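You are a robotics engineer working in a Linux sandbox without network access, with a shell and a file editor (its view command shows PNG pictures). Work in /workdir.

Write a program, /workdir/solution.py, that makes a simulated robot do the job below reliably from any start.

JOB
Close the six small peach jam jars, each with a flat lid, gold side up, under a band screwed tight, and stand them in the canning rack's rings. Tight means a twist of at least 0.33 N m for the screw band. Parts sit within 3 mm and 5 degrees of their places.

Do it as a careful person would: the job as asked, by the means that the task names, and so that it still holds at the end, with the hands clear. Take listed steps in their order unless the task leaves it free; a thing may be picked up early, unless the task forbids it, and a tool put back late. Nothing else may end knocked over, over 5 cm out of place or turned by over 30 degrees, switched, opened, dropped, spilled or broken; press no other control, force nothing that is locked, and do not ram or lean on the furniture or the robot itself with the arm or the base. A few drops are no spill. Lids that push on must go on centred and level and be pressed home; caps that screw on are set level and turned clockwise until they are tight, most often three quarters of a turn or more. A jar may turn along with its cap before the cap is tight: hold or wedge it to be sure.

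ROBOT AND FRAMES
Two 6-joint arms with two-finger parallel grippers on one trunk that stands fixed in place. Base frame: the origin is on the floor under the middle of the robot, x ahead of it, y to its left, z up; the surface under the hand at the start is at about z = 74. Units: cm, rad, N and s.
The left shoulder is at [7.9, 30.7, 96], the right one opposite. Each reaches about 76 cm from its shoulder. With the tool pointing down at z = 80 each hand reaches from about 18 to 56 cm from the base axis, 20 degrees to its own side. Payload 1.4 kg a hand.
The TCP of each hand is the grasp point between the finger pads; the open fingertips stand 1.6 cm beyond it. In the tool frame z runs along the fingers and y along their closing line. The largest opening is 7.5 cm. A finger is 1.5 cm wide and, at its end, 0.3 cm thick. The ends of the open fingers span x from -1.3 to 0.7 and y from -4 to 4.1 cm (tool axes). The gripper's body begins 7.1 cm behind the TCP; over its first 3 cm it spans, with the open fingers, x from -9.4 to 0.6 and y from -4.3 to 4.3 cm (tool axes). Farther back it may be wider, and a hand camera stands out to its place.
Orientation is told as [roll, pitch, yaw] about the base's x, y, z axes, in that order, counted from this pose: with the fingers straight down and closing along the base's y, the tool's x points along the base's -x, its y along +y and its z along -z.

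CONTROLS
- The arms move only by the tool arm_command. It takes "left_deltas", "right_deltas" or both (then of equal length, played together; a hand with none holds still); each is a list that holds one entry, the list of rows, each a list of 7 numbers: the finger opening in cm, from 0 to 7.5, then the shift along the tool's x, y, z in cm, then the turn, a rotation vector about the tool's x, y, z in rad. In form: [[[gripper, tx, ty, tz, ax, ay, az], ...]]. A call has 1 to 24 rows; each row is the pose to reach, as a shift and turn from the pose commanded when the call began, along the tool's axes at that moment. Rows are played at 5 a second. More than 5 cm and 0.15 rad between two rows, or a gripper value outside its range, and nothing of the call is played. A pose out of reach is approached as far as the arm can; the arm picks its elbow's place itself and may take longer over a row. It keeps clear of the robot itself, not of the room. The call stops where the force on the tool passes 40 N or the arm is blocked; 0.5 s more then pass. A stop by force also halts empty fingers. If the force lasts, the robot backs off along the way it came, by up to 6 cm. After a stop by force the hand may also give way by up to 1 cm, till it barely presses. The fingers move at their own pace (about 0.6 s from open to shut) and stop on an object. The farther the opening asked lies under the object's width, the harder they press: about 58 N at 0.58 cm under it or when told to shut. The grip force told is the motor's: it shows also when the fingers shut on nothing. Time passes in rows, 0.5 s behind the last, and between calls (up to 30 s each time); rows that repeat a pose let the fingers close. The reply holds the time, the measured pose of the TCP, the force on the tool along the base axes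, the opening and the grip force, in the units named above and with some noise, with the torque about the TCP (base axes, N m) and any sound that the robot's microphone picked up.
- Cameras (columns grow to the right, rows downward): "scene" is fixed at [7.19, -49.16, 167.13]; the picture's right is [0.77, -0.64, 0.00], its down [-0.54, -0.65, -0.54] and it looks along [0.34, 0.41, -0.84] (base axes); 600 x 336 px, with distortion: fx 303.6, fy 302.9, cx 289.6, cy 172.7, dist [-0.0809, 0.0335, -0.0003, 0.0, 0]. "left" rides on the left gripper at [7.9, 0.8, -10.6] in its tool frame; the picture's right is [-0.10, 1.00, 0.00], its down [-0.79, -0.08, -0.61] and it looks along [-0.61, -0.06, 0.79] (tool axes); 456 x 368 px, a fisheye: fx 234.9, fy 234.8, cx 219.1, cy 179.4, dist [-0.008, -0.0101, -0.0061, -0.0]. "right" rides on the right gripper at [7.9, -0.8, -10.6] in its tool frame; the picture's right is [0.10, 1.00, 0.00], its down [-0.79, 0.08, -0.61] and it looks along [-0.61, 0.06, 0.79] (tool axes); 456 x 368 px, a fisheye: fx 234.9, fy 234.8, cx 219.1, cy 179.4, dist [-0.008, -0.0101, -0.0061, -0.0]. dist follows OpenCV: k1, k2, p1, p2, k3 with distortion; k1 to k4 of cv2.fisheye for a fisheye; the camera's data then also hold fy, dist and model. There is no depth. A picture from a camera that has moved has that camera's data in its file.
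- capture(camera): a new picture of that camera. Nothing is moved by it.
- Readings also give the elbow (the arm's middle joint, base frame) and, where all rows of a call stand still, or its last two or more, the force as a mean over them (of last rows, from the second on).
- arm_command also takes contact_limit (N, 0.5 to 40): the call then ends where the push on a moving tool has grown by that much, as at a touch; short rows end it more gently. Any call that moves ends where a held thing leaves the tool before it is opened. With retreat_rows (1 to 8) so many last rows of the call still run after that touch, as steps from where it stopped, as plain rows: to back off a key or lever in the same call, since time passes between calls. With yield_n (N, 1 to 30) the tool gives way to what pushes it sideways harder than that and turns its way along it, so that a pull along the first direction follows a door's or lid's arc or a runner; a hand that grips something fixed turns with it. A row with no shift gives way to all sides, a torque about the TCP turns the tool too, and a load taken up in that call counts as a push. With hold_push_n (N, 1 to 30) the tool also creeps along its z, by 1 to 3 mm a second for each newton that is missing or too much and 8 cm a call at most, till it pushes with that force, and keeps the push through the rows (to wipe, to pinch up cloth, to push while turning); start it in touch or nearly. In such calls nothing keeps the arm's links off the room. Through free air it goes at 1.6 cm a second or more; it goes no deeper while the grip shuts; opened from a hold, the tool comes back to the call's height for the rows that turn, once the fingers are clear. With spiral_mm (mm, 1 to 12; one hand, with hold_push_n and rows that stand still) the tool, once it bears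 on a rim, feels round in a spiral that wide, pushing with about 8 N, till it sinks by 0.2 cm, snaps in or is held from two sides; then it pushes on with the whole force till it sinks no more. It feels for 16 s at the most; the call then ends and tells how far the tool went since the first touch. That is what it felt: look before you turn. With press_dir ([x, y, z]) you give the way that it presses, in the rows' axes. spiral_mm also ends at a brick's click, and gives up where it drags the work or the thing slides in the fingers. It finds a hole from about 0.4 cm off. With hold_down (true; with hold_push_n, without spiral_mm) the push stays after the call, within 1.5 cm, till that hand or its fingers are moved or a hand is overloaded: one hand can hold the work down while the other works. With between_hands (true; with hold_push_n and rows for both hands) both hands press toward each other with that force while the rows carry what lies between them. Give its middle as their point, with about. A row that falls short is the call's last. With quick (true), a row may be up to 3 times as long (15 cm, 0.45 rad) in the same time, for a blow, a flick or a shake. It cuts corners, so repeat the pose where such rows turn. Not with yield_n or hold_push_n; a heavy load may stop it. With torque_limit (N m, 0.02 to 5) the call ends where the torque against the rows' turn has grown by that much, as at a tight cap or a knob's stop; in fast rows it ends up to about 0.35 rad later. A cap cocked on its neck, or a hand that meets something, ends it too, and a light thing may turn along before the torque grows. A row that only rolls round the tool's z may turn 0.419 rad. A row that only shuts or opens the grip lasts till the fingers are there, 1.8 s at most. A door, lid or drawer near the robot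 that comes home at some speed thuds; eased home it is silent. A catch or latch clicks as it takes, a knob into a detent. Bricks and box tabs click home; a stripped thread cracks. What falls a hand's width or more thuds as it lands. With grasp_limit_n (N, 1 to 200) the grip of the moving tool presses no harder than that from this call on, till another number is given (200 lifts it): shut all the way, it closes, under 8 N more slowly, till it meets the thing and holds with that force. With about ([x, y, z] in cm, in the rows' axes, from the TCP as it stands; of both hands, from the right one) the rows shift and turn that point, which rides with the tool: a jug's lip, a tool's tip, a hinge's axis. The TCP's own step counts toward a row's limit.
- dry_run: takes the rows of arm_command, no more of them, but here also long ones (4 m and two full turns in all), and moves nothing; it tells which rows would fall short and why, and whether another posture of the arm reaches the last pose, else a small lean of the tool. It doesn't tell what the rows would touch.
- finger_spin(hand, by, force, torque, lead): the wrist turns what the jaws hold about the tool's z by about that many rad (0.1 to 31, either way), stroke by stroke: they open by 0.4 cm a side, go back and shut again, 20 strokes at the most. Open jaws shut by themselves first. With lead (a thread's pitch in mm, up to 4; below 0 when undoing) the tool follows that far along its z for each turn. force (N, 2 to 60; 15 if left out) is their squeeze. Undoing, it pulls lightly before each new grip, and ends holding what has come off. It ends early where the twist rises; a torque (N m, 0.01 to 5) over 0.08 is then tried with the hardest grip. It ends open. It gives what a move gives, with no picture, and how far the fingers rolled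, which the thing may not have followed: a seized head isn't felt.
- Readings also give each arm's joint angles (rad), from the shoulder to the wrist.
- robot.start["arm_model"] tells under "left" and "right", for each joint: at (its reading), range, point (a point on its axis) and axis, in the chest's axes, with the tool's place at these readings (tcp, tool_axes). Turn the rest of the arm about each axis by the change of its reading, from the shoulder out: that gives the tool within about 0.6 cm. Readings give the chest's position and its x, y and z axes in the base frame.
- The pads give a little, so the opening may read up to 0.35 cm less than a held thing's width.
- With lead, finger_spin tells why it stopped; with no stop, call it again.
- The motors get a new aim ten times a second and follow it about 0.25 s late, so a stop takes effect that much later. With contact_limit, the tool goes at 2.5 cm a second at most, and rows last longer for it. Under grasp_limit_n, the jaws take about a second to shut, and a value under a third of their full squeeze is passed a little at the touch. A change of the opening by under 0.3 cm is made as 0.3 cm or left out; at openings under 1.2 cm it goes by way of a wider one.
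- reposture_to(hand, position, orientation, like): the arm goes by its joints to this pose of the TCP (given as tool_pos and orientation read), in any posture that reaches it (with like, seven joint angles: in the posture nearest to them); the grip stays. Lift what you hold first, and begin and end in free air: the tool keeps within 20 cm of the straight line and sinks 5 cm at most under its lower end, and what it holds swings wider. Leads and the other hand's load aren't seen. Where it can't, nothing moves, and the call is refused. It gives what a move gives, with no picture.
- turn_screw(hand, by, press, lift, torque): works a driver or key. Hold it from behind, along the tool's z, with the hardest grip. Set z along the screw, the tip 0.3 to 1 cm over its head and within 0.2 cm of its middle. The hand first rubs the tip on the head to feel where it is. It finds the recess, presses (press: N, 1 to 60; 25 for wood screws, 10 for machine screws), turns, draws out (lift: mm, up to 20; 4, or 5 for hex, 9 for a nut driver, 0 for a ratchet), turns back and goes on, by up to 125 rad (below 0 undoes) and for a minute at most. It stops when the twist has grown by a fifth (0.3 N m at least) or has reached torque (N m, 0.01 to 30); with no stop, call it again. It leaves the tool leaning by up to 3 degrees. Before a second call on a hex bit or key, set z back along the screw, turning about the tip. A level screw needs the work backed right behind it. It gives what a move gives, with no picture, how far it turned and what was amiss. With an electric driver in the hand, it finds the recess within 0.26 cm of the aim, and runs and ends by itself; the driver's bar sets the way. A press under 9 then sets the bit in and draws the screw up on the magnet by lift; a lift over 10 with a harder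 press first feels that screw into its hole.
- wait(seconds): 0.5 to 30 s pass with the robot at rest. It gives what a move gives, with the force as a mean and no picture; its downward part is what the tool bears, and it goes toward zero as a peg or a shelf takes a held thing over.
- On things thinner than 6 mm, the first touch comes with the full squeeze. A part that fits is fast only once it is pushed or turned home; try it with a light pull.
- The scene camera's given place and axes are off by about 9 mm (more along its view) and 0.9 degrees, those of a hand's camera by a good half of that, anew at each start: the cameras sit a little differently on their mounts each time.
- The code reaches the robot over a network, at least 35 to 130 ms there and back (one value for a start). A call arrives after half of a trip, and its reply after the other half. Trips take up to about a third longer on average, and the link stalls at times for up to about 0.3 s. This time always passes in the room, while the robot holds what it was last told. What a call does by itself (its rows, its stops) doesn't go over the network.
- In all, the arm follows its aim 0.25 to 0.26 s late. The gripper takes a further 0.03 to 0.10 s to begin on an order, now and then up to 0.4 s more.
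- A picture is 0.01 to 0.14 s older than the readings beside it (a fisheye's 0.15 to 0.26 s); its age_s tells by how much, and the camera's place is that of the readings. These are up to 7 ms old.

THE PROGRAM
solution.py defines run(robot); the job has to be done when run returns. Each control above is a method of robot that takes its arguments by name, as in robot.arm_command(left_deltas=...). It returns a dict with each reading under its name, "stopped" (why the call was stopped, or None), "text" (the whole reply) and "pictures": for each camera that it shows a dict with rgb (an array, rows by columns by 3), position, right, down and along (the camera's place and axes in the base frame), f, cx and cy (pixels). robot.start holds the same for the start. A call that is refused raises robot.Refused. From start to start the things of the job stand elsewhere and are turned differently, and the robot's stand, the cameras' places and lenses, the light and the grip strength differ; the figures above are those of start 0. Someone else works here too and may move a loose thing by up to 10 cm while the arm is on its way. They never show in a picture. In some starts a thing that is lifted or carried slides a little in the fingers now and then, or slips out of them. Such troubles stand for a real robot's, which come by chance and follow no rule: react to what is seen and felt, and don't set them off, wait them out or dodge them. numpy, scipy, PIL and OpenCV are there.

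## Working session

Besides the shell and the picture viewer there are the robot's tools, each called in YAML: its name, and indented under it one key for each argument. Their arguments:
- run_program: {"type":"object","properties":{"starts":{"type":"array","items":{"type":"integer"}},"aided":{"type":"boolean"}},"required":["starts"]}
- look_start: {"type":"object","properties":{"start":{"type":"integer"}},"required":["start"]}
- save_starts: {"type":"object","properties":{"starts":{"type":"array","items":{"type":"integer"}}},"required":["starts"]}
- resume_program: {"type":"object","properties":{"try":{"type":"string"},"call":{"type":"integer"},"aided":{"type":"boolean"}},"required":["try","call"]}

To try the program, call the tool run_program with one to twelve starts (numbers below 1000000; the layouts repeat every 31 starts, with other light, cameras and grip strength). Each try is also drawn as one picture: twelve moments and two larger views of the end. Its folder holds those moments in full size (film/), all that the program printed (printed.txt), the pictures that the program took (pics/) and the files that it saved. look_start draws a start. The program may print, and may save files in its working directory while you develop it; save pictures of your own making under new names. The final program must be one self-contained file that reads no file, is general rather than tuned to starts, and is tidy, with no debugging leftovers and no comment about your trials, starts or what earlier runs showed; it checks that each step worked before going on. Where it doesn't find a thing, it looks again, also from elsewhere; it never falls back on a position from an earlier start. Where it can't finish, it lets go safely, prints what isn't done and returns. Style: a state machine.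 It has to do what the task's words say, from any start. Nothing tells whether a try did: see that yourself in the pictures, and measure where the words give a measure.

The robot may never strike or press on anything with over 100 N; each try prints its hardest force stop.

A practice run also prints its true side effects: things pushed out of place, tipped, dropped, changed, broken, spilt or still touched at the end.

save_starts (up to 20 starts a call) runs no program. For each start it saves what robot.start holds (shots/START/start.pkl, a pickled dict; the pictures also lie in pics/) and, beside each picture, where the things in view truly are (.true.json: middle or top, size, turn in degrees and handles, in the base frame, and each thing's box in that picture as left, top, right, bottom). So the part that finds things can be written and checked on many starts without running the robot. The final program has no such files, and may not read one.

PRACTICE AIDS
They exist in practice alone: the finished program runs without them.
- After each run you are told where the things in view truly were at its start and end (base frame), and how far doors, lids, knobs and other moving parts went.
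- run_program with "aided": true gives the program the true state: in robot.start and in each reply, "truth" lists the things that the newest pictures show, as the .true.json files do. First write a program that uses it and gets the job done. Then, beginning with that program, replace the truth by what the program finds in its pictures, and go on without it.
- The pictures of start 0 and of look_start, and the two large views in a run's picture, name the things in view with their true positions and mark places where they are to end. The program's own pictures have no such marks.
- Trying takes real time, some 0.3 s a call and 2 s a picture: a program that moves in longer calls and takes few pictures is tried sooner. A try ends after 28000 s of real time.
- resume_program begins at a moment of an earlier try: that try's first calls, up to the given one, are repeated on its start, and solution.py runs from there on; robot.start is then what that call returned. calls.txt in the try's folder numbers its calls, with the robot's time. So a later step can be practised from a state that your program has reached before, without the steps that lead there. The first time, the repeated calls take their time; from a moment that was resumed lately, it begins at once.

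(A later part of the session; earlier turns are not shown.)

```bash
cd /workdir && cat dev/e_job.py && cat dev/offline.py && cat build.sh
```

```text
import pickle,os,io,re,sys,json,traceback
np.set_printoptions(linewidth=200,suppress=True,precision=2)
CFG=json.load(open('/workdir/dev/cfg.json'))
KEY=re.search(r'start(\d+)',os.getcwd()).group(1)
LOG=[];PICS=[];CHK={}
_print=print; TRACE=open('trace.txt','w')
def print(*a,**k):
    s=' '.join(map(str,a)); _print(s,file=TRACE,flush=True)
    if re.match(r'[a-z_]+:|Not done|All six|calls|Traceback|misfit',s): _print(D.n,s[:150],flush=True)
class Enough(Exception): pass
class D: n=0; M=None; job=None
_call=Link.call
def _c(s,control,**kw):
    if D.n>=CFG.get('max_calls',2500): raise Enough
    D.n+=1; r=_call(s,control,**kw)
    if control!='capture': LOG.append((D.n,control,{k:v for k,v in kw.items()},{k:v for k,v in r.items() if k not in('pictures','truth')}))
    if r.get('stopped'): print(f'  [{D.n}] stopped:',r['stopped'])
    if r.get('sound'): print(f'  [{D.n}] sound:',r['sound'])
    return r
Link.call=_c
_look=Arm.look
def _l(a):
    p=_look(a); f=sys._getframe(1); PICS.append((D.n,a.name,f.f_code.co_name,p.pose,p.tool,a.width,a.link.reply.get('truth'))); return p
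Arm.look=_l
def TR(place,key=''):
    L=[t for t in D.job.left.link.reply.get('truth') or [] if key in t['name'] and 'rack' not in t['name']]
    if not L or D.M is None: return ''
    t=min(L,key=lambda t:gap(apply(D.M,t['centre']),place)); c=apply(D.M,[*t['centre'][:2],t['foot_top_z'][0]])
    return f"true-est {c-place} t{t['tilt']}" if gap(c,place)<12 else ''
_fit=fit_shape
def fit_shape(picture,shape,start,reach=6.0,height=0.1,tilt=1e-4):
    f=_fit(picture,shape,start,reach,height,tilt); who=sys._getframe(1).f_code.co_name
    if who!='sight_things':
        name=[k for k,v in globals().items() if v is shape][0]
        print(f'   {D.n} {who[:8]} {name} d{f.place-start[:3,3]} s{f.support:.2f}/{f.seen:.2f}'+(f' tilt {f.tilt:.3f}' if tilt>1e-3 else ''),TR(f.place,{'LID':'lid','BAND':'band'}.get(name,'jam jar')))
    return f
_jam=find_jam
def find_jam(p,place):
    r=_jam(p,place); print(f'   {D.n} jam',None if r is None else f"{r-place} {TR(r,'jam jar')}"); return r
_rs=rack_shift
def rack_shift(p,rack,near):
    r=_rs(p,rack,near); print(f'   {D.n} rack_shift',r); return r
_mr=measure_in_ring
def measure_in_ring(scene,arm,jar):
    r=_mr(scene,arm,jar); print(f'   {D.n} OFF',r,TR(scene.ring_at(jar.place),'jam jar')); return r
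def FF(a): r=a.link.reply; return f"F{np.array(r[a.name+'_contact_force'])} M{np.array(r[a.name+'_wrist_torque'])} w{a.width}"
def traced(name,note):
    g=globals(); fn=g[name]
    def w(*a,**k):
        r=fn(*a,**k); arm=[x for x in a if isinstance(x,Arm)][0]; print(f'   {D.n} {name}',note(arm,r),FF(arm)); return r
    g[name]=w
_let=let_go
def let_go(arm,height):
    if arm.hold is not None:
        if CFG.get('extra'): arm.look()
        p=held_pose(arm)[:3,3]; ring=D.job.scene.ring_at(p); print(f'   {D.n} release {p}','' if ring is None else f'ring{p-ring}',FF(arm))
    _let(arm,height)
_lift=lift
def lift(scene,arm):
    _lift(scene,arm)
    if CFG.get('extra') and arm.hold.thing.kind in JARS: arm.look()
_desc=Arm.descend
def descend(arm,goal,step):
    r=_desc(arm,goal,step)
    if not r: print(f'   {D.n} TOUCH',sys._getframe(1).f_code.co_name,(inverse(goal)@arm.pose)[:3,3],FF(arm))
    return r
Arm.descend=descend
for n in ('grasp','lift','press_down','turn_band','twist_band','hover_over'): traced(n,lambda a,r:f"{'' if r is None else r} {held_pose(a)[:3,3]}")
traced('grip_jar_body',lambda a,r:'')
class P(pickle.Pickler):
    def persistent_id(s,o): return ('k',KINDS.index(o)) if isinstance(o,Kind) else ('a',HANDS.index(o.name)) if isinstance(o,Arm) else ('c',o.__name__) if isinstance(o,type) and o.__name__ in('Scene','Thing','Hold','Move') else None
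    def reducer_override(s,o): return (object.__new__,(type(o),),o.__dict__) if isinstance(o,(Scene,Thing,Hold,Move)) else NotImplemented
class U(pickle.Unpickler):
    def persistent_load(s,p): return KINDS[p[1]] if p[0]=='k' else D.job.arms[p[1]] if p[0]=='a' else globals()[p[1]]
def run(robot):
    path=f'/workdir/cache/{KEY}.pkl'; c=pickle.load(open(path,'rb')) if os.path.exists(path) and (CFG.get('cache') or CFG.get('resume')) else None
    now=dict(robot.start); now.pop('pictures',None)
    class R:
        Refused=robot.Refused; start=c['start'] if c else robot.start
        def __getattr__(s,k): return getattr(robot,k)
    J=D.job=Job(R()); J.left.link.reply.update(now); start=R.start
    def frames(rack):
        if 'truth' in start:
            t=[t for t in start['truth'] if 'rack' in t['name']][0]; yaw=np.radians(t['yaw']); a=rotvec(rack[:3,:3])[2]; yw=a+((yaw-a+np.pi/2)%np.pi-np.pi/2)
            D.M=rack@inverse(frame(rot([0,0,yw]),[*t['centre'][:2],PLATE]))
    cal=globals()['calibrate_arms']
    def calibrated(scene,arms):
        if c:
            for a in arms: a.chain.offsets,a.chain.base,a.mount,a.hidden=c[a.name]
            rack=c['rack']
        else:
            rack=cal(scene,arms); print('misfit',[(len(a.rack_views),round(a.misfit,2)) for a in arms])
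            if not os.path.exists(path): pickle.dump(dict(start=dict(start),rack=rack,**{a.name:(a.chain.offsets,a.chain.base,a.mount,a.hidden) for a in arms}),open(path,'wb'))
        frames(rack); return rack
    globals()['calibrate_arms']=calibrated
    def wrap(name):
        fn=getattr(J,name)
        def w():
            if name!='decide':
                b=io.BytesIO(); P(b).dump((J.scene,J.jar,J.move,J.involved,J.surveyed,J.setbacks,[(a.hold,a.opening,a.load,a.aim,a.chain.offsets,a.chain.base,a.mount) for a in J.arms])); CHK[D.n]=(name,b.getvalue())
                m=J.move; print(f'{D.n} {name.upper()}',f'{m.arm.name} {m.hold.thing.kind.name} {m.hold.thing.place} lean {np.arccos(-m.hold.in_tool[2,2]):.2f} {m.pick} > {m.place} {m.drop}' if isinstance(m,Move) and name in('shift','put_lid','put_band','stand_in_rack') else '',flush=True)
            if name=='recover' and J.setbacks>CFG.get('max_setbacks',99): raise Enough
            if name in CFG.get('stop',{}):
                CFG['stop'][name]-=1
                if CFG['stop'][name]<0: return None
            t=time.process_time(); r=fn()
            if name=='survey': print('  ',{k.name:len(J.scene.of(k)) for k in KINDS if J.scene.of(k)},'ledge %.1f'%J.scene.ledge)
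            if name=='decide' and time.process_time()-t>8: print('   decide took %.0f'%(time.process_time()-t))
            return r
        w.__name__=name; setattr(J,name,w)
    for n in 'calibrate survey decide shift put_lid put_band start_thread regrip_band screw_tight stand_in_rack centre_in_ring check_in_ring recover finish give_up'.split(): wrap(n)
    if CFG.get('resume'):
        tr,D.n=CFG['resume']; name,b=pickle.load(open(f'/workdir/runs/{tr}/log.pkl','rb'))['chk'][D.n]
        J.scene,J.jar,J.move,J.involved,J.surveyed,J.setbacks,A=U(io.BytesIO(b)).load(); J.planner=Planner(J.scene,*J.arms); J.calibrated=True; frames(c['rack'])
        for a,x in zip(J.arms,A): a.hold,a.opening,a.load,a.aim,a.chain.offsets,a.chain.base,a.mount=x; a.hidden=c[a.name][3]
        J.calibrate=getattr(J,CFG.get('state') or name)
    try: J.run()
    except Enough: pass
    except Exception: _print(traceback.format_exc()[-900:])
    print('calls',D.n,'setbacks',J.setbacks,'cpu %.0f'%time.process_time())
    pickle.dump(dict(log=LOG,pics=PICS,chk=CHK,hidden={a.name:a.hidden for a in J.arms},M=D.M),open('log.pkl','wb'))
import pickle,sys,glob,json,time
for f in sorted(glob.glob('/workdir/src/[a-y]_*.py')): exec(compile(open(f).read(),f,'exec'))
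sys.path.insert(0,'/workdir/tmp'); from mont import mont
np.set_printoptions(linewidth=200,suppress=True,precision=2)
class FakeRobot:
    Refused=KeyError
    def __init__(s,start): s.start=start
    def capture(s,camera): return {'pictures':{camera:s.next}}
def old_log(s,n=99):
    log=pickle.load(open(f'/workdir/runs/004_start{s}/log.pkl','rb')); link=Link(FakeRobot(log[0][1])); arms={h:Arm(link,h) for h in HANDS}; out={}; racks={}
    for h,a in arms.items():
        E=[e for e in log if e[0]=='pic' and e[1]==h and e[2]=='rack']
        def look(e): link.reply.update(e[4]); link.robot.next=e[3]; return a.look()
        for e in E[:n]: p=look(e); a.note_rack(p)
        racks[h]=a.calibrate(p); out[h]=[look(e) for e in E]
    return log[0][1]['truth'],arms,out,racks
def draw(p,shape,pose,im,s):
    pts,_=contour(p,shape,pose)
    for u in p.project(apply(pose,pts)): cv2.circle(im,tuple(np.round((u+.5)*s-.5).astype(int).tolist()),1,(255,0,0),-1)

def load(run):
    d=pickle.load(open(f'/workdir/runs/{run}/log.pkl','rb')); P=[]
    for tag,name,shot,pose,tool,hidden,width,n,truth in d['pics']:
        p=Picture(shot,pose,hidden); p.tag,p.name,p.tool,p.width,p.n,p.truth=tag,name,tool,width,n,truth; P.append(p)
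    return d,P
def crop(p,point,size=70,s=4,im=None):
    u=p.project(point); im=cv2.resize(p.rgb[...,::-1],None,fx=s,fy=s,interpolation=cv2.INTER_CUBIC) if im is None else im
    return cv2.getRectSubPix(im,(2*size*s,2*size*s),((u+.5)*s).tolist())
def truth_of(s):
    c=pickle.load(open(f'/workdir/cache/{s}.pkl','rb')); rack=c['rack']; T=c['start']['truth']
    t=[t for t in T if 'rack' in t['name']][0]; yaw=np.radians(t['yaw']); a=rotvec(rack[:3,:3])[2]; yw=a+((yaw-a+np.pi/2)%np.pi-np.pi/2)
    M=rack@inverse(frame(rot([0,0,yw]),[*t['centre'][:2],PLATE]))
    return rack,M,{k:[apply(M,[*t['centre'][:2],t['foot_top_z'][0]]) for t in T if n in t['name']] for k,n in (('jar','jam jar'),('lid','lid'),('band','band'))}
def loadrun(run):
    d=pickle.load(open(f'/workdir/runs/{run}/log.pkl','rb')); d['run']=run; return d
def pic(d,n):
    "picture of call n of a Job run"
    _,name,who,pose,tool,width,truth=[p for p in d['pics'] if p[0]==n][0]
    k=sorted((x for x in glob.glob(f"/workdir/runs/{d['run']}/pics/*_*.json") if 'true' not in x),key=lambda x:int(x.split('/')[-1].split('_')[0])); f=k[[p[0] for p in d['pics']].index(n)-len(d['pics'])]
    shot=json.load(open(f)); shot['rgb']=cv2.imread(f[:-4]+'png')[...,::-1].copy()
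    p=Picture(shot,pose,d['hidden'][name]); p.tool,p.who,p.name,p.truth,p.n=tool,who,name,truth,n; return p
def show(p,items=(),s=2,box=None):
    im=cv2.resize(p.rgb[...,::-1],None,fx=s,fy=s,interpolation=cv2.INTER_CUBIC)
    for shape,pose in items: draw(p,shape,pose if np.ndim(pose)==2 else upright(np.array(pose,float)),im,s)
    return im if box is None else im[box[1]*s:box[3]*s,box[0]*s:box[2]*s]
def truepos(d,p,key,near):
    L=[apply(d['M'],[*t['centre'][:2],t['foot_top_z'][0]]) for t in p.truth if key in t['name']]; return min(L,key=lambda c:gap(c,near))
#!/bin/bash
# build.sh [experiment files...]  -> solution.py
cd /workdir; cat src/[a-z]_*.py "$@" > solution.py; python -m py_compile solution.py && wc -l solution.py
```

```bash
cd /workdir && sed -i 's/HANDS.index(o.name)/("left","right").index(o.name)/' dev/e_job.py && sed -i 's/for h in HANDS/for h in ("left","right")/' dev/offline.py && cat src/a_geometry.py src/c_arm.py
```

```text
import time
from contextlib import contextmanager
from dataclasses import dataclass
from itertools import islice, product

import cv2
import numpy as np
from scipy.optimize import least_squares
from scipy.spatial import cKDTree
from scipy.spatial.transform import Rotation

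# ---------------------------------------------------------------- geometry (cm, rad; poses come singly or stacked)

X, Y, Z = np.eye(3)
CROSS = np.array([np.cross(np.eye(3), axis) for axis in (X, Y, Z)])
TOOL_DOWN = np.diag([-1.0, 1.0, -1.0])


def rot(vector):
    return cv2.Rodrigues(np.asarray(vector, float))[0]


def rotvec(R):
    return Rotation.from_matrix(R).as_rotvec()


def about(axis, angle):
    """The rotation about the x, y or z axis."""
    K, angle = CROSS["xyz".index(axis)], np.asarray(angle, float)[..., None, None]
    return np.eye(3) + np.sin(angle) * K + (1 - np.cos(angle)) * (K @ K)


def frame(R, p):
    T = np.zeros(max(R.shape[:-2], np.shape(p)[:-1], key=len) + (4, 4))
    T[..., :3, :3], T[..., :3, 3], T[..., 3, 3] = R, p, 1.0
    return T


def inverse(T):
    return np.linalg.inv(T)


def apply(T, points):
    points = np.asarray(points, float)
    shift = T[..., None, :3, 3] if points.ndim > 1 else T[..., :3, 3]
    return points @ T[..., :3, :3].swapaxes(-1, -2) + shift


def shifted(T, shift):
    return frame(T[..., :3, :3], T[..., :3, 3] + shift)


def raised(T, height):
    return shifted(T, np.multiply.outer(height, Z))


def upright(place):
    return frame(np.eye(3), place)


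def turned(T, R):
    """T turned where it is."""
    return frame(R @ T[:3, :3], T[:3, 3])


def tool_axes(heading, lean=0.0, spin=0.0):
    """The tool pointing down, leant forward towards heading and spun clockwise about its own axis."""
    return about("z", heading) @ about("y", -lean) @ TOOL_DOWN @ about("z", spin)


def between(A, B, share):
    turn = np.multiply.outer(share, rotvec(B[:3, :3] @ A[:3, :3].T))
    return frame(Rotation.from_rotvec(turn).as_matrix() @ A[:3, :3], A[:3, 3] + np.multiply.outer(share, (B - A)[:3, 3]))


def gap(a, b):
    """The distance of two places seen from above."""
    step = np.subtract(a, b)
    return np.hypot(step[..., 0], step[..., 1])


def circle(radius, z, count=72):
    a = np.arange(count) * 2 * np.pi / count
    return np.c_[radius * np.cos(a), radius * np.sin(a), np.full(count, z)]


# ---------------------------------------------------------------- kinematics

JOINTS = [0, 1, 3, 4, 5, 6]
SAG = np.radians([0.0, 0.035, 0.03, 0.3, 0.0, 0.0])             # give of the links, per N m
STIFFNESS = np.array([80.0, 80.0, 80.0, 10.0, 10.0, 10.0])      # of the motors, N m per rad
PINCH = np.array([-0.3, 0.0, 1.2])                              # between the fingertips, in the tool's frame
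WEIGHTS = np.array([11.0, 9.0, 4.0, 7.0])                       # N, at the elbow, the wrist, its centre and the hand
BORNE = np.array([[0] * 4, [1] * 4, [0, 1, 1, 1], [0, 0, 1, 1], [0] * 4, [0] * 4])     # by which joints


class Chain:
    """One arm's kinematics: a turn about the vertical, three pitches in that plane, and the wrist's yaw and roll.

    The joints' angles are those of the motors; offsets, sag and base tell how the arm truly stands."""

    def __init__(self, model, chest):
        points = apply(chest, np.array(model["point"])[JOINTS])
        axes = np.array(model["axis"])[JOINTS] @ chest[:3, :3].T
        U, _, V = np.linalg.svd(np.array(model["tool_axes"]).T)
        tool = chest @ frame(U @ V, model["tcp"])
        centre = points[5] + axes[5] * ((points[4] - points[5]) @ axes[5])
        self.shoulder, self.centre = points[0], apply(inverse(tool), centre)
        flat = self.in_plane(np.vstack([points[1:4], centre]))
        upper, fore, wrist = np.diff(flat)
        self.root = flat[0]
        self.lengths = np.array([abs(upper), abs(fore), wrist * np.exp(1j * self.wrist_angles(tool)[2])])
        q = self.read_joints(tool)
        signs = np.sign(np.sum(self.links(q)[1] * axes, axis=1))
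        spans = np.array(model["range"])[JOINTS] - np.array(model["at"])[JOINTS, None]
        self.low, self.high = q + np.sort(signs[:, None] * spans).T
        self.offsets, self.base = np.zeros(6), np.eye(4)

    def heading_to(self, place):
        return np.arctan2(place[..., 1] - self.shoulder[1], place[..., 0] - self.shoulder[0])

    def distance_to(self, place):
        return gap(place, self.shoulder)

    def in_plane(self, place):
        """A place in the arm's upright plane, as a complex number."""
        return self.distance_to(place) + 1j * (place[..., 2] - self.shoulder[2])

    def wrist_angles(self, T):
        """For a pose of the tool: the wrist's centre in the arm's plane, its heading, and the pitch, yaw and roll."""
        centre = apply(T, self.centre)
        heading = self.heading_to(centre)
        M = about("z", -heading) @ T[..., :3, :3] @ TOOL_DOWN
        return (self.in_plane(centre), heading, np.arctan2(M[..., 0, 2], M[..., 2, 2]),
                -np.arcsin(np.clip(M[..., 1, 2], -1, 1)), np.arctan2(M[..., 1, 0], M[..., 1, 1]))

    def read_joints(self, T):
        """The angles at which the tool reads this pose; the elbow is straight where it is too far."""
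        centre, heading, pitch, yaw, roll = self.wrist_angles(T)
        upper, fore, wrist = self.lengths
        span = centre - wrist * np.exp(-1j * pitch) - self.root
        elbow = np.arccos(np.clip(((abs(span) ** 2 - upper ** 2 - fore ** 2) / (2 * upper * fore)).real, -1, 1))
        shoulder = np.angle((upper + fore * np.exp(-1j * elbow)) / span)
        return np.stack([heading, shoulder, elbow, pitch - shoulder - elbow, yaw, roll], axis=-1)

    def links(self, q):
        """The tool's pose as it reads at these angles, and each joint's axis and place."""
        pitches = np.cumsum(q[..., 1:4], axis=-1)
        flat = self.root + np.cumsum(self.lengths * np.exp(-1j * pitches), axis=-1)
        flat = np.concatenate([np.broadcast_to([0, self.root], flat[..., :2].shape), flat, flat[..., 2:]], axis=-1)
        plane = about("z", q[..., 0])
        points = self.shoulder + flat.real[..., None] * plane[..., None, :, 0] + flat.imag[..., None] * Z
        yawed = plane @ about("y", pitches[..., 2]) @ about("x", q[..., 4])
        R = yawed @ about("z", q[..., 5]) @ TOOL_DOWN
        axes = np.stack([plane[..., 2], *[plane[..., 1]] * 3, yawed[..., 0], yawed[..., 2]], axis=-2)
        return frame(R, points[..., 5, :] - R @ self.centre), axes, points

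    def read_pose(self, q):
        return self.links(q)[0]

    def levers(self, q):
        """The torques on the joints (N m): of the arm's weight, of a newton on the fingertips, and of a twist."""
        T, axes, points = self.links(q)
        masses = np.concatenate([points[..., 2:5, :], apply(T, [[-4.0, 0.0, -10.0], PINCH])], axis=-2)
        arms = (masses[..., None, :, :] - points[..., None, :]) / 100
        lever = axes[..., 1, None] * arms[..., 0] - axes[..., 0, None] * arms[..., 1]
        return (lever[..., :4] * BORNE) @ WEIGHTS, lever[..., 4], -axes[..., 2]

    def sag(self, q, load):
        own, tip, _ = self.levers(q)
        return SAG * (own + np.asarray(load)[..., None] * tip)

    def aim(self, q, push, twist=0.0):
        """The pose to command for the fingertips to stay at q, pressing down (N) and twisting clockwise (N m)."""
        _, tip, turn = self.levers(q)
        return self.read_pose(q + (np.asarray(push)[..., None] * tip + twist * turn) / STIFFNESS)

    def true_pose(self, q, load=0.0):
        return self.base @ self.read_pose(q + self.offsets + self.sag(q, load))

    def true_joints(self, T, load=0.0):
        q = self.read_joints(inverse(self.base) @ T) - self.offsets
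        return q - self.sag(q - self.sag(q, load), load)

    def reaches(self, T, margin=0.07, bend=0.25):
        """Whether the arm gets to a pose, clear of its joints' ends and with its elbow this bent."""
        q = self.read_joints(inverse(self.base) @ T)
        slack = np.minimum(q - self.offsets - self.low, self.high - q + self.offsets).min(axis=-1)
        return (slack > margin) & (q[..., 2] + np.minimum(-self.offsets[2], 0) > bend)


# ---------------------------------------------------------------- one arm

OPEN = 7.5
BASE_PITCH = -0.015      # the arms' feet usually stand tilted back by this much
FINGERTIPS = np.array([[0.63, -3.86, 1.12], [0.63, 3.86, 1.12]])    # their corners seen by the camera


class Setback(Exception):
    """A step did not work; the state machine looks again and decides anew."""


def strides(poses, speed, turn):
    """How many rows it takes from each pose to the next, at up to speed cm and turn rad a row."""
    steps = np.diff(poses, axis=0)
    return np.maximum(np.linalg.norm(steps[:, :3, 3], axis=1) / speed,
                      np.linalg.norm(steps[:, :3, :3], axis=(1, 2)) / np.sqrt(2) / turn) + 1e-6


def paced(way, speed):
    """Rows along a way (the pose for each share of it) that start and end gently, at up to speed cm a row."""
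    cruise = int(np.ceil(6 * strides(way(np.linspace(0, 1, 7)), speed, 0.125).max()))
    paces = np.array([0.3, 0.7] + [1.0] * (cruise - 2) + [0.7, 0.3] if cruise > 1 else [0.6, 0.4])
    return way(np.cumsum(paces) / paces.sum())


def line(A, B, speed):
    return paced(lambda share: between(A, B, share), speed)


class Arm:
    """An arm with its camera. Poses are true ones, as far as the calibration knows them."""

    def __init__(self, link, name):
        self.link, self.name = link, name
        start = link.reply
        self.chain = Chain(start["arm_model"][name], frame(np.array(start["chest axes"]).T, start["chest position"]))
        self.mount = self.read_mount = inverse(self.read_pose) @ Picture(start["pictures"][name]).read_pose
        self.hidden = None              # the pixels that the hand itself covers
        self.opening = OPEN
        self.load = 0.0                 # N, the weight that the hand bears
        self.aim = None                 # the commanded pose, while the hand presses
        self.hold = None
        self.rack_views, self.greys = [], []

    def reading(self, what):
        return self.link.reply[f"{self.name}_{what}"]

    @property
    def read_pose(self):
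        R = Rotation.from_euler("xyz", self.reading("orientation")).as_matrix()
        return frame(R @ TOOL_DOWN, self.reading("tool_pos"))

    @property
    def joints(self):
        return self.chain.read_joints(self.read_pose)

    @property
    def pose(self):
        return self.chain.true_pose(self.joints, self.load)

    @property
    def width(self):
        return self.reading("finger_gap")

    @property
    def force(self):
        """What the hand feels beside its load."""
        return self.reading("contact_force") + self.load * Z

    @property
    def touches(self):
        return self.force[2] > 5.5 or np.linalg.norm(self.force) > 12.0

    def look(self):
        time.sleep(0.5)                 # pictures are older than the readings, so the arm must have come to rest
        picture = Picture(self.link.call("capture", camera=self.name)["pictures"][self.name], hidden=self.hidden)
        picture.joints, picture.tool, picture.pose = self.joints, self.pose, self.pose @ self.mount
        return picture

    def sweep(self, A, B, speed):
        """Rows from A to B on which all joints move evenly."""
        chain = self.chain
        a, b = chain.read_joints(inverse(chain.base) @ np.array([A, B]))
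        return paced(lambda share: chain.base @ chain.read_pose(a + np.outer(share, b - a)), speed)

    def play(self, poses, push=None, twist=0.0, load=None, **limit):
        """Follow the poses row by row; tells whether the given limit ended the move.

        The soft joints are aimed beyond the poses, so that they bear the load (N) and the fingertips press
        straight down with push (N, one number or one for each pose) and twist clockwise (N m)."""
        chain, poses = self.chain, np.array(poses)
        if not chain.reaches(poses, margin=-0.1, bend=0.02).all():
            raise Setback(f"a pose is out of the {self.name} arm's reach")
        origin = chain.aim(self.joints, -self.load) if self.aim is None else self.aim
        loads = np.interp(np.arange(len(poses)), [-1, min(3, len(poses) - 1)],
                          [self.load, self.load if load is None else load])
        aims = chain.aim(chain.true_joints(poses, loads), (0.0 if push is None else push) - loads, twist)
        aims = np.array([origin, *aims])
        counts = np.ceil(strides(aims, 4.5, 0.14))
        aims = np.vstack([between(A, B, np.arange(1, n + 1) / n) for A, B, n in zip(aims, aims[1:], counts)])
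        self.aim, self.load = None, loads[-1]
        for first in range(0, len(aims), 24):
            part = aims[first:first + 24]
            steps = inverse(origin) @ part
            if self.rows(np.c_[steps[:, :3, 3], rotvec(steps[:, :3, :3])], **limit):
                return True
            origin = part[-1]
        self.aim = None if push is None else origin
        return False

    def rows(self, rows, **options):
        rows = [[float(v) for v in (self.opening, *row)] for row in rows]
        stopped = self.link.call("arm_command", **{f"{self.name}_deltas": [rows]}, **options)["stopped"]
        if stopped and not ("torque_limit" in options and "torque" in stopped):
            raise Setback(stopped)
        return bool(stopped)

    def move(self, goal, speed=1.0, **options):
        self.play([*line(self.pose, goal, speed), goal], **options)

    def is_at(self, goal, within):
        error = inverse(self.pose) @ goal
        return np.all(np.abs(error[:3, 3]) < within) and np.linalg.norm(rotvec(error[:3, :3])) < 0.015

    def settle(self, goal, within, tries=4):
        """Creep to the goal until the tool is this near it along each of its axes, or touches something."""
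        for _ in range(tries):
            if self.is_at(goal, within) or self.touches:
                break
            self.play(line(self.pose, goal, 1.0))

    def descend(self, goal, step):
        """Go straight down in short steps, each of which mends the drift of the last; tells whether the way was free."""
        height = self.pose[2, 3] - goal[2, 3]
        for rest in np.linspace(height, 0, max(int(np.ceil(height / step)), 1) + 1)[1:]:
            self.play(line(self.pose, raised(goal, rest), 0.6))
            if self.touches:
                return False
        return True

    def grip(self, opening, force=200):
        self.opening = opening
        self.rows(np.zeros((2, 6)), grasp_limit_n=force)

    # ---- calibration on the rack's grid of holes

    def note_rack(self, picture):
        """Keep what a picture tells of the camera's pose over the rack's grid."""
        self.greys.append(picture.bright)
        found = find_holes(picture)
        if found is None:
            return None
        pixels, cells, turn = found
        holes = np.c_[cells * HOLE_PITCH, np.zeros(len(cells))]
        R = rot([0, 0, turn])
        guess = inverse(frame(R, np.mean(picture.on_plane(pixels, PLATE) - holes @ R.T, axis=0))) @ picture.pose

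        def moved(x):
            return guess @ frame(rot(x[3:]), x[:3])

        fit = least_squares(lambda x: (picture.image_of(apply(inverse(moved(x)), holes)) - pixels).ravel(),
                            np.zeros(6), loss="soft_l1", f_scale=0.3)
        if np.median(np.abs(fit.fun)) > 0.25:
            return None
        camera = moved(fit.x)
        self.rack_views.append((picture.joints, camera, holes))
        return apply(picture.pose @ inverse(camera), holes)

    def calibrate(self, picture):
        """Fit the joints' offsets, the base and the camera's mount; returns the rack's pose, or None."""
        grey = np.median(self.greys, axis=0)
        tips = find_fingertips(grey, picture.image_of(apply(inverse(self.read_mount), FINGERTIPS)))
        chain, views = self.chain, self.rack_views
        joints, cameras = (np.array([view[k] for view in views]) for k in (0, 1))
        prior = np.r_[np.radians([0.3, 0.4, 2.5, 2.0, 2.5]), [0.5] * 3, [0.007] * 3, 0.6, 0.004, 0.008, 9, 9, 1]
        first = chain.true_pose(views[0][0]) @ self.mount @ inverse(views[0][1])
        first = frame(rot([0, 0, rotvec(first[:3, :3])[2]]), [*first[:2, 3], PLATE])

        def adopt(x):
            chain.offsets = np.r_[0.0, x[:5]]
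            self.mount = frame(rot(x[8:11]) @ self.read_mount[:3, :3], self.read_mount[:3, 3] + x[5:8])
            R = rot([x[12], x[13] + BASE_PITCH, 0])
            chain.base = frame(R, chain.shoulder - R @ chain.shoulder + x[11] * Z)
            return frame(rot([0, 0, x[16]]) @ first[:3, :3], first[:3, 3] + [x[14], x[15], 0])

        def align(grid):
            """For each view, the whole steps and quarter turns that lay its holes on the common grid."""
            shifts = []
            for q, camera, holes in views:
                seen = inverse(grid) @ chain.true_pose(q) @ self.mount @ inverse(camera)
                R = rot([0, 0, np.round(rotvec(seen[:3, :3])[2] / (np.pi / 2)) * np.pi / 2])
                middle = holes.mean(axis=0)
                steps = np.round((apply(seen, middle) - R @ middle) / HOLE_PITCH) * [1, 1, 0]
                shifts.append(frame(R, steps * HOLE_PITCH))
            return shifts

        def errors(x, shifts, trust):
            grid = adopt(x)
            E = inverse(chain.true_pose(joints)) @ grid @ np.array(shifts) @ cameras @ inverse(self.mount)
            misses = np.c_[trust * E[:, :3, 3] / 0.06, rotvec(E[:, :3, :3]) / 0.002].ravel()
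            fingers = (picture.image_of(apply(inverse(self.mount), FINGERTIPS)) - tips).ravel() / 0.25
            return np.concatenate([misses, fingers, x / prior])

        x = np.zeros(len(prior))
        for trust in (0.0, 0.3, 1.0):
            shifts = align(adopt(x))
            fit = least_squares(errors, x, args=(shifts, trust), loss="soft_l1", f_scale=2, x_scale=prior, max_nfev=12)
            x = fit.x
        self.misfit = float(np.sqrt(np.mean(fit.fun[:-len(prior)] ** 2)))
        self.hidden = gripper_mask(grey, tips)
        grid = adopt(x)
        rack = rack_in_grid(np.vstack([apply(shift, view[2]) for view, shift in zip(views, shifts)]))
        return None if rack is None or self.misfit > 2.5 else grid @ rack


def gripper_mask(grey, tips):
    """The pixels that the open hand hides, from the median of its pictures."""
    u, v = np.round(tips.mean(axis=0)).astype(int)
    level = (np.median(grey[v + 130:v + 170, u - 40:u + 40]) + np.median(grey[v - 60:v + 40, u - 30:u + 30])) / 2
    dark = grey < level
    dark[:int(tips[:, 1].min()) - 4] = False
    dark[v + 135:] = True
    _, labels = cv2.connectedComponents(dark.astype(np.uint8))
    return cv2.dilate((labels == labels[-1, u]).astype(np.uint8), np.ones((5, 5), np.uint8)) > 0


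def rack_in_grid(holes):
    """The rack's pose in a grid of which these holes were seen, or None if they leave it open."""
    cells = np.round(holes[:, :2] / HOLE_PITCH).astype(int)
    options = []
    for size, turn in ((HOLE_COUNT, 0.0), (HOLE_COUNT[::-1], np.pi / 2)):
        middle = np.median(cells, axis=0).astype(int) - size // 2
        for step in np.ndindex(13, 13):
            low = middle + np.array(step) - 6
            inside = np.all((cells >= low) & (cells < low + size), axis=1).sum()
            options.append((inside, *(low + (size - 1) / 2) * HOLE_PITCH, turn))
    (count, x, y, turn), (second, *_) = sorted(options, reverse=True)[:2]
    return frame(rot([0, 0, turn]), [x, y, 0]) if count >= second + 3 and count > 0.9 * len(cells) else None


class Link:
    """The robot, with its newest readings."""

    def __init__(self, robot):
        self.robot, self.reply = robot, dict(robot.start)

    def call(self, control, **arguments):
        try:
            reply = getattr(self.robot, control)(**arguments)
        except self.robot.Refused as refusal:
            raise Setback(f"{control} was refused: {refusal}") from None
        self.reply.update(reply)
        return reply
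```

```bash
cd /workdir && cat src/g_skills.py src/i_job.py
```

```text
# ---------------------------------------------------------------- handling the things

LID_SEAT = 9.7          # heights over a jar's foot: of its lid's foot,
THREAD_START = 9.3      # of a band's foot where its thread begins to take,
THREAD_END = 8.6        # and where it is home
THREAD_PITCH = 0.62
TWIST = 0.56            # N m as the wrists read it, which leaves a margin for their friction
VICE_LEAN, VICE_TIP = np.pi / 2, 1.3


def held_pose(arm):
    return arm.pose @ arm.hold.in_tool


def locate(scene, arm, thing, axes=(), distance=20.0):
    """Measure a thing's place from close by, from several sides if need be; returns the picture that told."""
    cameras = []
    for view in scene.viewpoints(arm, thing, distance, axes):
        camera = apply(view, arm.mount[:3, 3])
        if any(np.linalg.norm(camera - other) < 7.0 for other in cameras) or not try_to_go(scene, arm, view):
            continue
        picture = arm.look()
        fit = fit_shape(picture, thing.kind.shape, upright(thing.place), reach=12.0)
        painted = paint_share(picture, thing.kind, fit.place) or 0.0
        if fit.support > 0.6 and fit.seen > 0.6 and painted > 0.4 and gap(fit.place, thing.place) < 1.5:
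            thing.place = fit.place
            return picture
        cameras.append(camera)
        if len(cameras) == 3:
            break
    raise Setback(f"the {thing.kind.name} is not where it was")


def last_look(picture, thing):
    """Make sure from just above that the thing is still in its place; returns that place as it now appears."""
    fit = fit_shape(picture, thing.kind.shape, upright(thing.place), reach=9.0, height=0.05)
    if fit.support > 0.35 and gap(fit.place, thing.place) < (0.35 if thing.kind in JARS else 0.8):
        return fit.place
    place = find_jam(picture, thing.place) if thing.kind in JARS else None
    if place is None or gap(place, thing.place) > 0.8:
        raise Setback(f"the {thing.kind.name} has moved")
    return place


def check_hold(arm, picture):
    """Measure how a held lid or band sits in the fingers."""
    hold, shape = arm.hold, arm.hold.thing.kind.shape
    expected = picture.tool @ hold.in_tool
    fit = fit_shape(picture, shape, expected, reach=12.0, height=0.03)
    if fit.support < 0.5 or gap(fit.place, expected[:3, 3]) > 0.3:
        slid = fit_shape(picture, shape, expected, reach=14.0, height=0.4, tilt=0.1)
        fit = slid if slid.support > fit.support + 0.05 else fit
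    if fit.support < 0.35:
        raise Setback(f"the {hold.thing.kind.name} does not sit well in the fingers")
    hold.in_tool = inverse(picture.tool) @ fit.pose


def check_width(arm, kind):
    if abs(arm.width - (2 * kind.radius - 0.2)) > 0.4:
        raise Setback(f"the {arm.name} hand does not hold the {kind.name}")


def reach_round(arm, goal):
    """Lower the open hand round a thing; a fingertip that lands on its rim is set further out."""
    for _ in range(5):
        if arm.descend(goal, 1.8):
            arm.settle(goal, [0.2, 0.15, 0.12])
        if not arm.touches or arm.pose[2, 3] < goal[2, 3] + 0.25:
            return
        lever = 100 * (goal[:3, 0] @ arm.reading("wrist_torque")) / min(goal[:3, 2] @ arm.force, -1.0)
        if abs(lever) < 2.0:
            break
        goal = shifted(goal, goal[:3, 1] * ((arm.pose - goal)[:3, 3] @ goal[:3, 1] + 0.14 * np.sign(lever)))
        above = raised(goal, arm.pose[2, 3] - goal[2, 3] + 0.6)
        arm.move(above)
        arm.settle(above, [0.2, 0.05, 0.3])
    raise Setback(f"the {arm.name} hand has met something")


def grasp(scene, arm, hold, swing):
    """Come down on a thing and grip it where it stands."""
    thing, kind = hold.thing, hold.thing.kind
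    locate(scene, arm, thing, axes=[hold.pose(arm, thing.place, swing)[:3, :3]])
    hover = raised(hold.pose(arm, thing.place, swing), kind.hover)
    go(scene, arm, hover)
    arm.settle(hover, [0.3, 0.15, 0.3])
    shift, across = last_look(arm.look(), thing) - thing.place, hover[:3, 1]
    sideways = across * (shift @ across)
    thing.place = thing.place + sideways + (0.0 if kind in JARS else 0.5) * (shift - sideways)
    goal = hold.pose(arm, thing.place, swing)
    arm.settle(raised(goal, kind.hover), [0.3, 0.05, 0.4])
    reach_round(arm, goal)
    arm.grip(0.0, kind.squeeze)
    check_width(arm, kind)
    hold.in_tool[:3, 3] = apply(inverse(arm.pose), thing.place) * [1, 0, 1]
    hold.origin = thing.place, swing
    arm.hold = hold


def lift(scene, arm):
    hold = arm.hold
    arm.move(scene.lifted(arm, hold, *hold.origin), load=hold.thing.kind.weight)
    check_width(arm, hold.thing.kind)


def take(scene, arm, hold, swing):
    grasp(scene, arm, hold, swing)
    lift(scene, arm)
    if hold.thing.kind not in JARS:
        check_hold(arm, arm.look())


def let_go(arm, height):
    arm.grip(OPEN)
    arm.hold = None
    arm.move(raised(arm.pose, height), load=0.0)


def lower(arm, place, swing):
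    """Lower the held thing on to its place, let that bear the weight, and withdraw."""
    hold = arm.hold
    goal = hold.pose(arm, place, swing)
    if arm.descend(raised(goal, 0.3), 1.0):
        arm.settle(raised(goal, 0.3), 0.08, tries=6)
    if arm.touches:
        early = arm.pose[2, 3] - goal[2, 3]
        if early > 1.5:
            raise Setback(f"something is in the way of the {hold.thing.kind.name}")
        goal = raised(goal, max(early - 0.2, 0.0))
    arm.play(raised(goal, [0.15, 0.0, -0.1, -0.15, -0.15]), load=0.0)
    hold.thing.place, hold.thing.off = np.r_[held_pose(arm)[:2, 3], place[2]], None
    let_go(arm, hold.thing.kind.hover)


def set_down(scene, arm, place, swing):
    hold = arm.hold
    go(scene, arm, scene.lifted(arm, hold, place, swing))
    check_width(arm, hold.thing.kind)
    if scene.ring_at(place) is not None:
        picture = arm.look()
        if is_astray(scene.rack, rack_holes(picture)):
            raise Setback("the rack has moved")
        shift = rack_shift(picture, scene.rack, place)
        place = place if shift is None else place + shift
    arm.settle(raised(hold.pose(arm, place, swing), scene.lift(place) - 0.6), 0.1)
    lower(arm, place, swing)


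def nudge(scene, arm, hold, swing, shift):
    """Move a jar a little way where it stands."""
    grasp(scene, arm, hold, swing)
    place = hold.thing.place + shift
    arm.move(raised(hold.pose(arm, place, swing), 1.0), speed=0.5, load=hold.thing.kind.weight)
    lower(arm, place, swing)


def measure_in_ring(scene, arm, jar):
    """How far a jar stands off its ring's middle, measured against the holes round it."""
    picture = locate(scene, arm, jar, distance=25.0)
    ring = scene.ring_at(jar.place)
    if ring is None:
        raise Setback("the jar does not stand in a ring")
    shift = rack_shift(picture, scene.rack, ring)
    return (jar.place - ring - (0.0 if shift is None else shift)) * [1, 1, 0]


def hover_over(scene, arm, jar, height, swing):
    """Bring the held lid or band exactly over a jar, with its foot this high over the jar's."""
    hold = arm.hold
    check_hold(arm, locate(scene, arm, jar, axes=[hold.pose(arm, jar.place, swing)[:3, :3]]))
    go(scene, arm, hold.pose(arm, jar.place + (height + 1.0) * Z, swing))
    arm.settle(hold.pose(arm, jar.place + height * Z, swing), [0.08, 0.05, 0.15], tries=6)


def press_down(arm, push):
    """Press with the held thing where it is; returns the height that its foot comes to."""
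    arm.play([arm.pose] * 3, push=np.array([0.5, 1.0, 1.0]) * push)
    return held_pose(arm)[2, 3]


def ease_off(arm):
    arm.play([arm.pose] * 2, push=0.0)
    arm.aim = None


def lay_lid(scene, arm, jar, swing):
    """Lay the held lid on the jar's rim, once it is felt to rest there."""
    hold = arm.hold
    hover_over(scene, arm, jar, LID_SEAT + 1.0, swing)
    seen = find_jam(arm.look(), jar.place)
    if seen is not None and gap(seen, jar.place) > 0.7:
        raise Setback("the jar has moved")
    arm.descend(hold.pose(arm, jar.place + LID_SEAT * Z, swing), 0.5)
    height = (held_pose(arm)[2, 3] if arm.touches else press_down(arm, 5.0)) - jar.place[2]
    ease_off(arm)
    if not -0.4 < height - LID_SEAT < 0.9:
        raise Setback("the lid finds no jar under it")
    scene.things.remove(hold.thing)
    jar.kind = LIDDED_JAR
    let_go(arm, 3.0)


def seat_band(scene, arm, jar, swing):
    """Set the held band level over the lid, down on the jar's thread."""
    hold = arm.hold
    for _ in range(3):
        hover_over(scene, arm, jar, LIDDED_JAR.height + 0.4, swing)
        arm.descend(hold.pose(arm, jar.place + THREAD_START * Z, swing), 0.4)
        height = press_down(arm, 8.0) - jar.place[2]
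        if abs(height - THREAD_START) < 0.35:
            return
        ease_off(arm)
        arm.move(raised(arm.pose, 2.5))
    raise Setback("the band does not go over the lid")


def along_thread(arm, start, swings):
    """The poses that turn the held band through these swings, about its own axis and down its thread."""
    return raised(arm.hold.pose(arm, start, swings), (swings - swings[0]) * THREAD_PITCH / (2 * np.pi))


def turn_band(arm, stroke):
    """Turn the held band on to the thread of the standing jar, which is pressed on the table meanwhile."""
    swings = np.linspace(stroke[0], stroke[-1], int((stroke[0] - stroke[-1]) / 0.12) + 2)
    poses = along_thread(arm, held_pose(arm)[:3, 3], swings)
    arm.play([*poses[1:], poses[-1]], push=8.0, twist=0.05)
    ease_off(arm)


def vice_poses(arm, jar, place, swing):
    """The poses by which a level hand comes to a jar in the air: its entry, its halt and its grip."""
    grip = Hold(jar, VICE_LEAN, VICE_TIP).pose(arm, place, swing)
    back = -grip[..., :3, 2]
    entry = shifted(Hold(jar, VICE_LEAN - 0.25, VICE_TIP).pose(arm, place, swing), 15.0 * back + 2.0 * Z)
    return np.stack([entry, shifted(grip, 5.5 * back), grip], axis=-3)


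def plan_meeting(scene, turner, holder, jar):
    """Where one hand can hold the jar by its band in the air and the other by its body."""
    places = np.array(list(product(np.arange(22.0, 49.0, 2.0), np.arange(-46.0, -6.0, 2.0), TABLE + np.array([12, 14, 16.5]))))
    swings = np.array([0.0, 0.15, -0.15, 0.3, -0.3])
    costs = (gap(places, jar.place) / 4 + np.abs(holder.chain.distance_to(places) - 62) + 2 * places[:, 2]
             + np.abs(turner.chain.distance_to(places) - 28))
    for place in places[np.argsort(costs)]:
        good = scene.allows(holder, vice_poses(holder, jar, place, swings), jar, margin=1.0)
        stroke = scene.stroke(turner, turner.hold, place, jar) if good.any() else []
        if len(stroke) >= 16:
            return place, swings[good][0], stroke
    raise Setback("the hands find no place to meet")


def grip_jar_body(holder, jar, place, swing):
    """Close the level hand, from its halt, round the jar that the other hand holds out."""
    holder.settle(vice_poses(holder, jar, place, swing)[1], [0.25, 0.12, 0.3])
    place = find_jam(holder.look(), place)
    if place is None:
        raise Setback("the jar does not hang from its band")
    _, halt, grip = vice_poses(holder, jar, place, swing)
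    holder.settle(halt, [0.25, 0.08, 0.3])
    for share in (0.35, 0.7, 1.0):
        holder.play(line(holder.pose, between(halt, grip, share), 0.8))
        if holder.touches:
            raise Setback(f"the {holder.name} hand has met something")
    holder.settle(grip, [0.2, 0.15, 0.2])
    holder.grip(0.0)
    check_width(holder, OPEN_JAR)


def twist_band(turner, holder, stroke):
    """Turn the band on the held jar till it is tight or the stroke ends; tells whether it is tight."""
    poses = along_thread(turner, held_pose(turner)[:3, 3], np.arange(stroke[0], stroke[-1] - 0.05, -0.03))
    if not turner.play(poses[2:-6:2], torque_limit=0.25):
        return False
    tight = False
    for pose in poses[np.argmin(np.linalg.norm(poses[:, :3, :3] - turner.pose[:3, :3], axis=(1, 2))) + 1:]:
        turner.play([pose] * 3, push=0.0)
        tight = (turner.reading("wrist_torque")[2] - holder.reading("wrist_torque")[2]) / 2 > TWIST
        if tight:
            break
    ease_off(turner)
    return tight


def tighten(scene, turner, holder):
    """Screw the band tight in the air: one hand turns it while the other holds the jar."""
    jar = turner.hold.thing
    place, swing, stroke = plan_meeting(scene, turner, holder, jar)
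    entry, halt, _ = vice_poses(holder, jar, place, swing)
    start = turner.hold.pose(turner, place, stroke[0])
    for _ in range(4):
        go(scene, turner, start)
        turner.settle(start, 0.15)
        if is_home(holder):
            with scene.keeping_out(place, 11.0, TABLE + 60):
                go(scene, holder, entry)
        holder.move(halt, speed=2.0)
        try:
            grip_jar_body(holder, jar, place, swing)
            if twist_band(turner, holder, stroke):
                jar.kind = CLOSED_JAR
        finally:
            holder.grip(OPEN)
            holder.move(halt)
            holder.move(entry, speed=2.0)
        if jar.kind is CLOSED_JAR:
            break
    with scene.keeping_out(place, 11.0, TABLE + 60):
        go_home(scene, holder)
    if jar.kind is not CLOSED_JAR:
        raise Setback("the band does not get tight")


def put_back(scene, arm, skip=0):
    """Set the held thing down where it was taken, or else on a free spot near there."""
    hold, (origin, _) = arm.hold, arm.hold.origin
    places, spare = scene.spots(hold.thing)
    for place in [origin, *best_apart(places, gap(places, origin) - 2 * np.minimum(spare, 4.0), 40)][skip:]:
        for swing in scene.swings(arm, hold, place)[:3]:
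            if scene.route(arm, arm.pose, scene.lifted(arm, hold, place, swing), hold) is not None:
                return set_down(scene, arm, place, swing)
    raise Setback(f"there is no place for the {hold.thing.kind.name}")


# ---------------------------------------------------------------- the job

PATIENCE = 25           # setbacks before the job is given up


class Job:
    """The state machine: each state is a method that does one step and returns the next state."""

    def __init__(self, robot):
        link = Link(robot)
        self.arms = self.left, self.right = [Arm(link, name) for name in ("left", "right")]
        self.scene = Scene()
        self.planner = Planner(self.scene, *self.arms)
        self.calibrated = False
        self.jar = self.move = None     # what the present step is about
        self.involved = []
        self.surveyed = False           # nothing has been touched since the last survey
        self.setbacks = 0
        self.recoveries = 0             # tries at the present recovery

    def run(self):
        state = self.calibrate
        while state is not None:
            try:
                state = state()
            except Setback as setback:
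                print(f"{state.__name__}: {setback}")
                self.setbacks += 1
                for thing in self.involved:
                    thing.troubles += 1
                self.involved = []
                state = self.recover if self.setbacks < PATIENCE + 3 and self.calibrated else self.give_up

    def calibrate(self):
        scene = self.scene
        with scene.keeping_out(*TABLE_SPACE):
            for arm in self.arms:
                go_home(scene, arm)
            scene.rack = calibrate_arms(scene, self.arms)
            scene.ledge = measure_ledge(scene, self.arms)
        self.calibrated = True
        return self.survey

    def survey(self):
        """Look over the table; if something is missing, look again from other sides."""
        scene, known, pictures, sightings = self.scene, self.scene.things, [], []
        for arm in self.arms:
            go_home(scene, arm)
        for sweep in range(3):
            with scene.keeping_out(*TABLE_SPACE):
                fresh = [picture for arm in self.arms for picture in overview(scene, arm, sweep)]
            pictures += fresh
            sightings += [sighting for picture in fresh for sighting in sight_things(picture)]
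            self.check_rack(pictures)
            if scene.update(known, find_things(pictures, sightings)):
                break
        self.surveyed = True
        return self.decide

    def check_rack(self, pictures):
        views = [holes for holes in map(rack_holes, pictures) if len(holes)]
        if views and np.mean([is_astray(self.scene.rack, holes) for holes in views]) > 0.6:
            rack = find_rack(views)
            if rack is not None:
                self.scene.rack = rack

    def decide(self):
        """Choose the next step: the jar that is furthest on comes first."""
        jars = [jar for jar in self.scene.of(*JARS) if not (jar.kind is CLOSED_JAR and jar.centred)]
        jars.sort(key=lambda jar: (jar.troubles // 4, -JARS.index(jar.kind), self.right.chain.distance_to(jar.place)))
        if not jars:
            return self.finish if self.surveyed else self.survey
        for foresight, self.jar in product((True, False), jars):
            for state, self.move in self.steps_for(self.jar, foresight):
                if self.move:
                    self.surveyed = False
                    return state
        return self.give_up if self.surveyed else self.survey

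    def steps_for(self, jar, foresight):
        """The states that would bring a jar on, the best first, each with its move if one is found."""
        planner = self.planner
        if jar.kind is CLOSED_JAR and self.scene.ring_at(jar.place) is not None:
            yield self.check_in_ring if jar.off is None else self.centre_in_ring, planner.to_ring(jar)
        elif jar.kind is CLOSED_JAR:
            yield self.stand_in_rack, planner.to_ring(jar)
            yield self.shift, planner.bring_out([jar], planner.to_ring)
        elif not planner.work_stroke(jar):
            yield self.shift, planner.bring_jar(jar, foresight)
            if not foresight:
                yield self.shift, planner.bring_out([jar], lambda _: planner.bring_jar(jar, False))
        elif jar.kind is OPEN_JAR:
            yield self.put_lid, planner.lid_onto(jar)
            yield self.shift, planner.bring_jar(jar, True)
        elif jar.kind is LIDDED_JAR:
            yield self.put_band, planner.band_onto(jar)
            yield self.shift, planner.bring_out(planner.by_ease(SCREW_BAND), lambda band: planner.band_onto(jar, [band]))
        else:
            yield self.regrip_band, Move(self.right, Hold(jar, 0.0), planner.work_stroke(jar)[0], jar.place, 0.0)

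    def begin(self, arm, *things):
        self.involved = list(things)
        for other in self.arms:
            if other is not arm:
                go_home(self.scene, other)

    def shift(self):
        """Move a thing to a better place on the table."""
        move = self.move
        self.begin(move.arm, move.hold.thing)
        take(self.scene, move.arm, move.hold, move.pick)
        set_down(self.scene, move.arm, move.place, move.drop)
        return self.decide

    def put_lid(self):
        move = self.move
        self.begin(move.arm, move.hold.thing, self.jar)
        take(self.scene, move.arm, move.hold, move.pick)
        lay_lid(self.scene, move.arm, self.jar, move.drop)
        locate(self.scene, move.arm, self.jar)
        return self.decide

    def put_band(self):
        move, jar = self.move, self.jar
        arm, hold = move.arm, move.hold
        self.begin(arm, hold.thing, jar)
        take(self.scene, arm, hold, move.pick)
        seat_band(self.scene, arm, jar, move.drop)
        self.scene.things.remove(hold.thing)
        jar.kind = BANDED_JAR
        if arm is self.right and hold.lean == 0.0 and [move.drop] == self.planner.work_stroke(jar)[:1]:
            hold.thing, hold.origin = jar, (jar.place, move.drop)
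            return self.start_thread
        ease_off(arm)
        let_go(arm, 3.0)
        return self.decide

    def regrip_band(self):
        move = self.move
        self.begin(move.arm, self.jar)
        grasp(self.scene, move.arm, move.hold, move.pick)
        press_down(move.arm, 8.0)
        return self.start_thread

    def start_thread(self):
        """Turn the band as far as one stroke goes, and lift the jar by it."""
        arm, hold = self.right, self.right.hold
        stroke = self.planner.work_stroke(self.jar) or [hold.origin[1]]
        turn_band(arm, [hold.origin[1], stroke[-1]])
        hold.in_tool = hold.in_tool @ upright((self.jar.place[2] - held_pose(arm)[2, 3]) * Z)
        hold.origin = held_pose(arm)[:3, 3], stroke[-1]
        lift(self.scene, arm)
        if arm.force[2] > 2.4:
            raise Setback("the band has not taken the jar's thread")
        return self.screw_tight

    def screw_tight(self):
        tighten(self.scene, self.right, self.left)
        put_back(self.scene, self.right)
        return self.decide

    def stand_in_rack(self):
        move = self.move
        self.begin(move.arm, self.jar)
        take(self.scene, move.arm, move.hold, move.pick)
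        set_down(self.scene, move.arm, move.place, move.drop)
        return self.check_in_ring

    def centre_in_ring(self):
        move = self.move
        self.begin(move.arm, self.jar)
        nudge(self.scene, move.arm, move.hold, move.pick, -self.jar.off)
        return self.check_in_ring

    def check_in_ring(self):
        self.begin(self.move.arm, self.jar)
        self.jar.off = measure_in_ring(self.scene, self.move.arm, self.jar)
        return self.decide

    def recover(self):
        """Put back what is held, take the hands away and look anew."""
        scene = self.scene
        self.recoveries += 1
        for arm in self.arms:
            arm.aim = None
            if arm.hold is not None and arm.width > 5.5:
                if arm.touches or scene.room(apply(arm.pose, arm.hold.points), arm.hold.thing).min() < 1.0:
                    arm.move(raised(arm.pose, 2.0), load=arm.hold.thing.kind.weight)
                put_back(scene, arm, skip=self.recoveries - 1)
            elif not is_home(arm):
                let_go(arm, 0.0)
                while scene.room(apply(arm.pose, HAND)).min() < 1.5 and arm.pose[2, 3] < CLEAR - 3:
                    arm.move(raised(arm.pose, 2.0))
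            go_home(scene, arm)
        self.recoveries = 0
        return self.survey if self.setbacks < PATIENCE else self.give_up

    def finish(self):
        if len(self.scene.of(*JARS)) < COUNT:
            return self.give_up
        print("All six jars are closed tight and stand in the rack.")
        return None

    def give_up(self):
        jars = self.scene.of(*JARS)
        print(f"Not done: {COUNT - sum(jar.kind is CLOSED_JAR for jar in jars)} of the jars are not closed tight, "
              f"{COUNT - sum(jar.centred for jar in jars)} do not stand in the rack.")
        return None


def run(robot):
    Job(robot).run()
```

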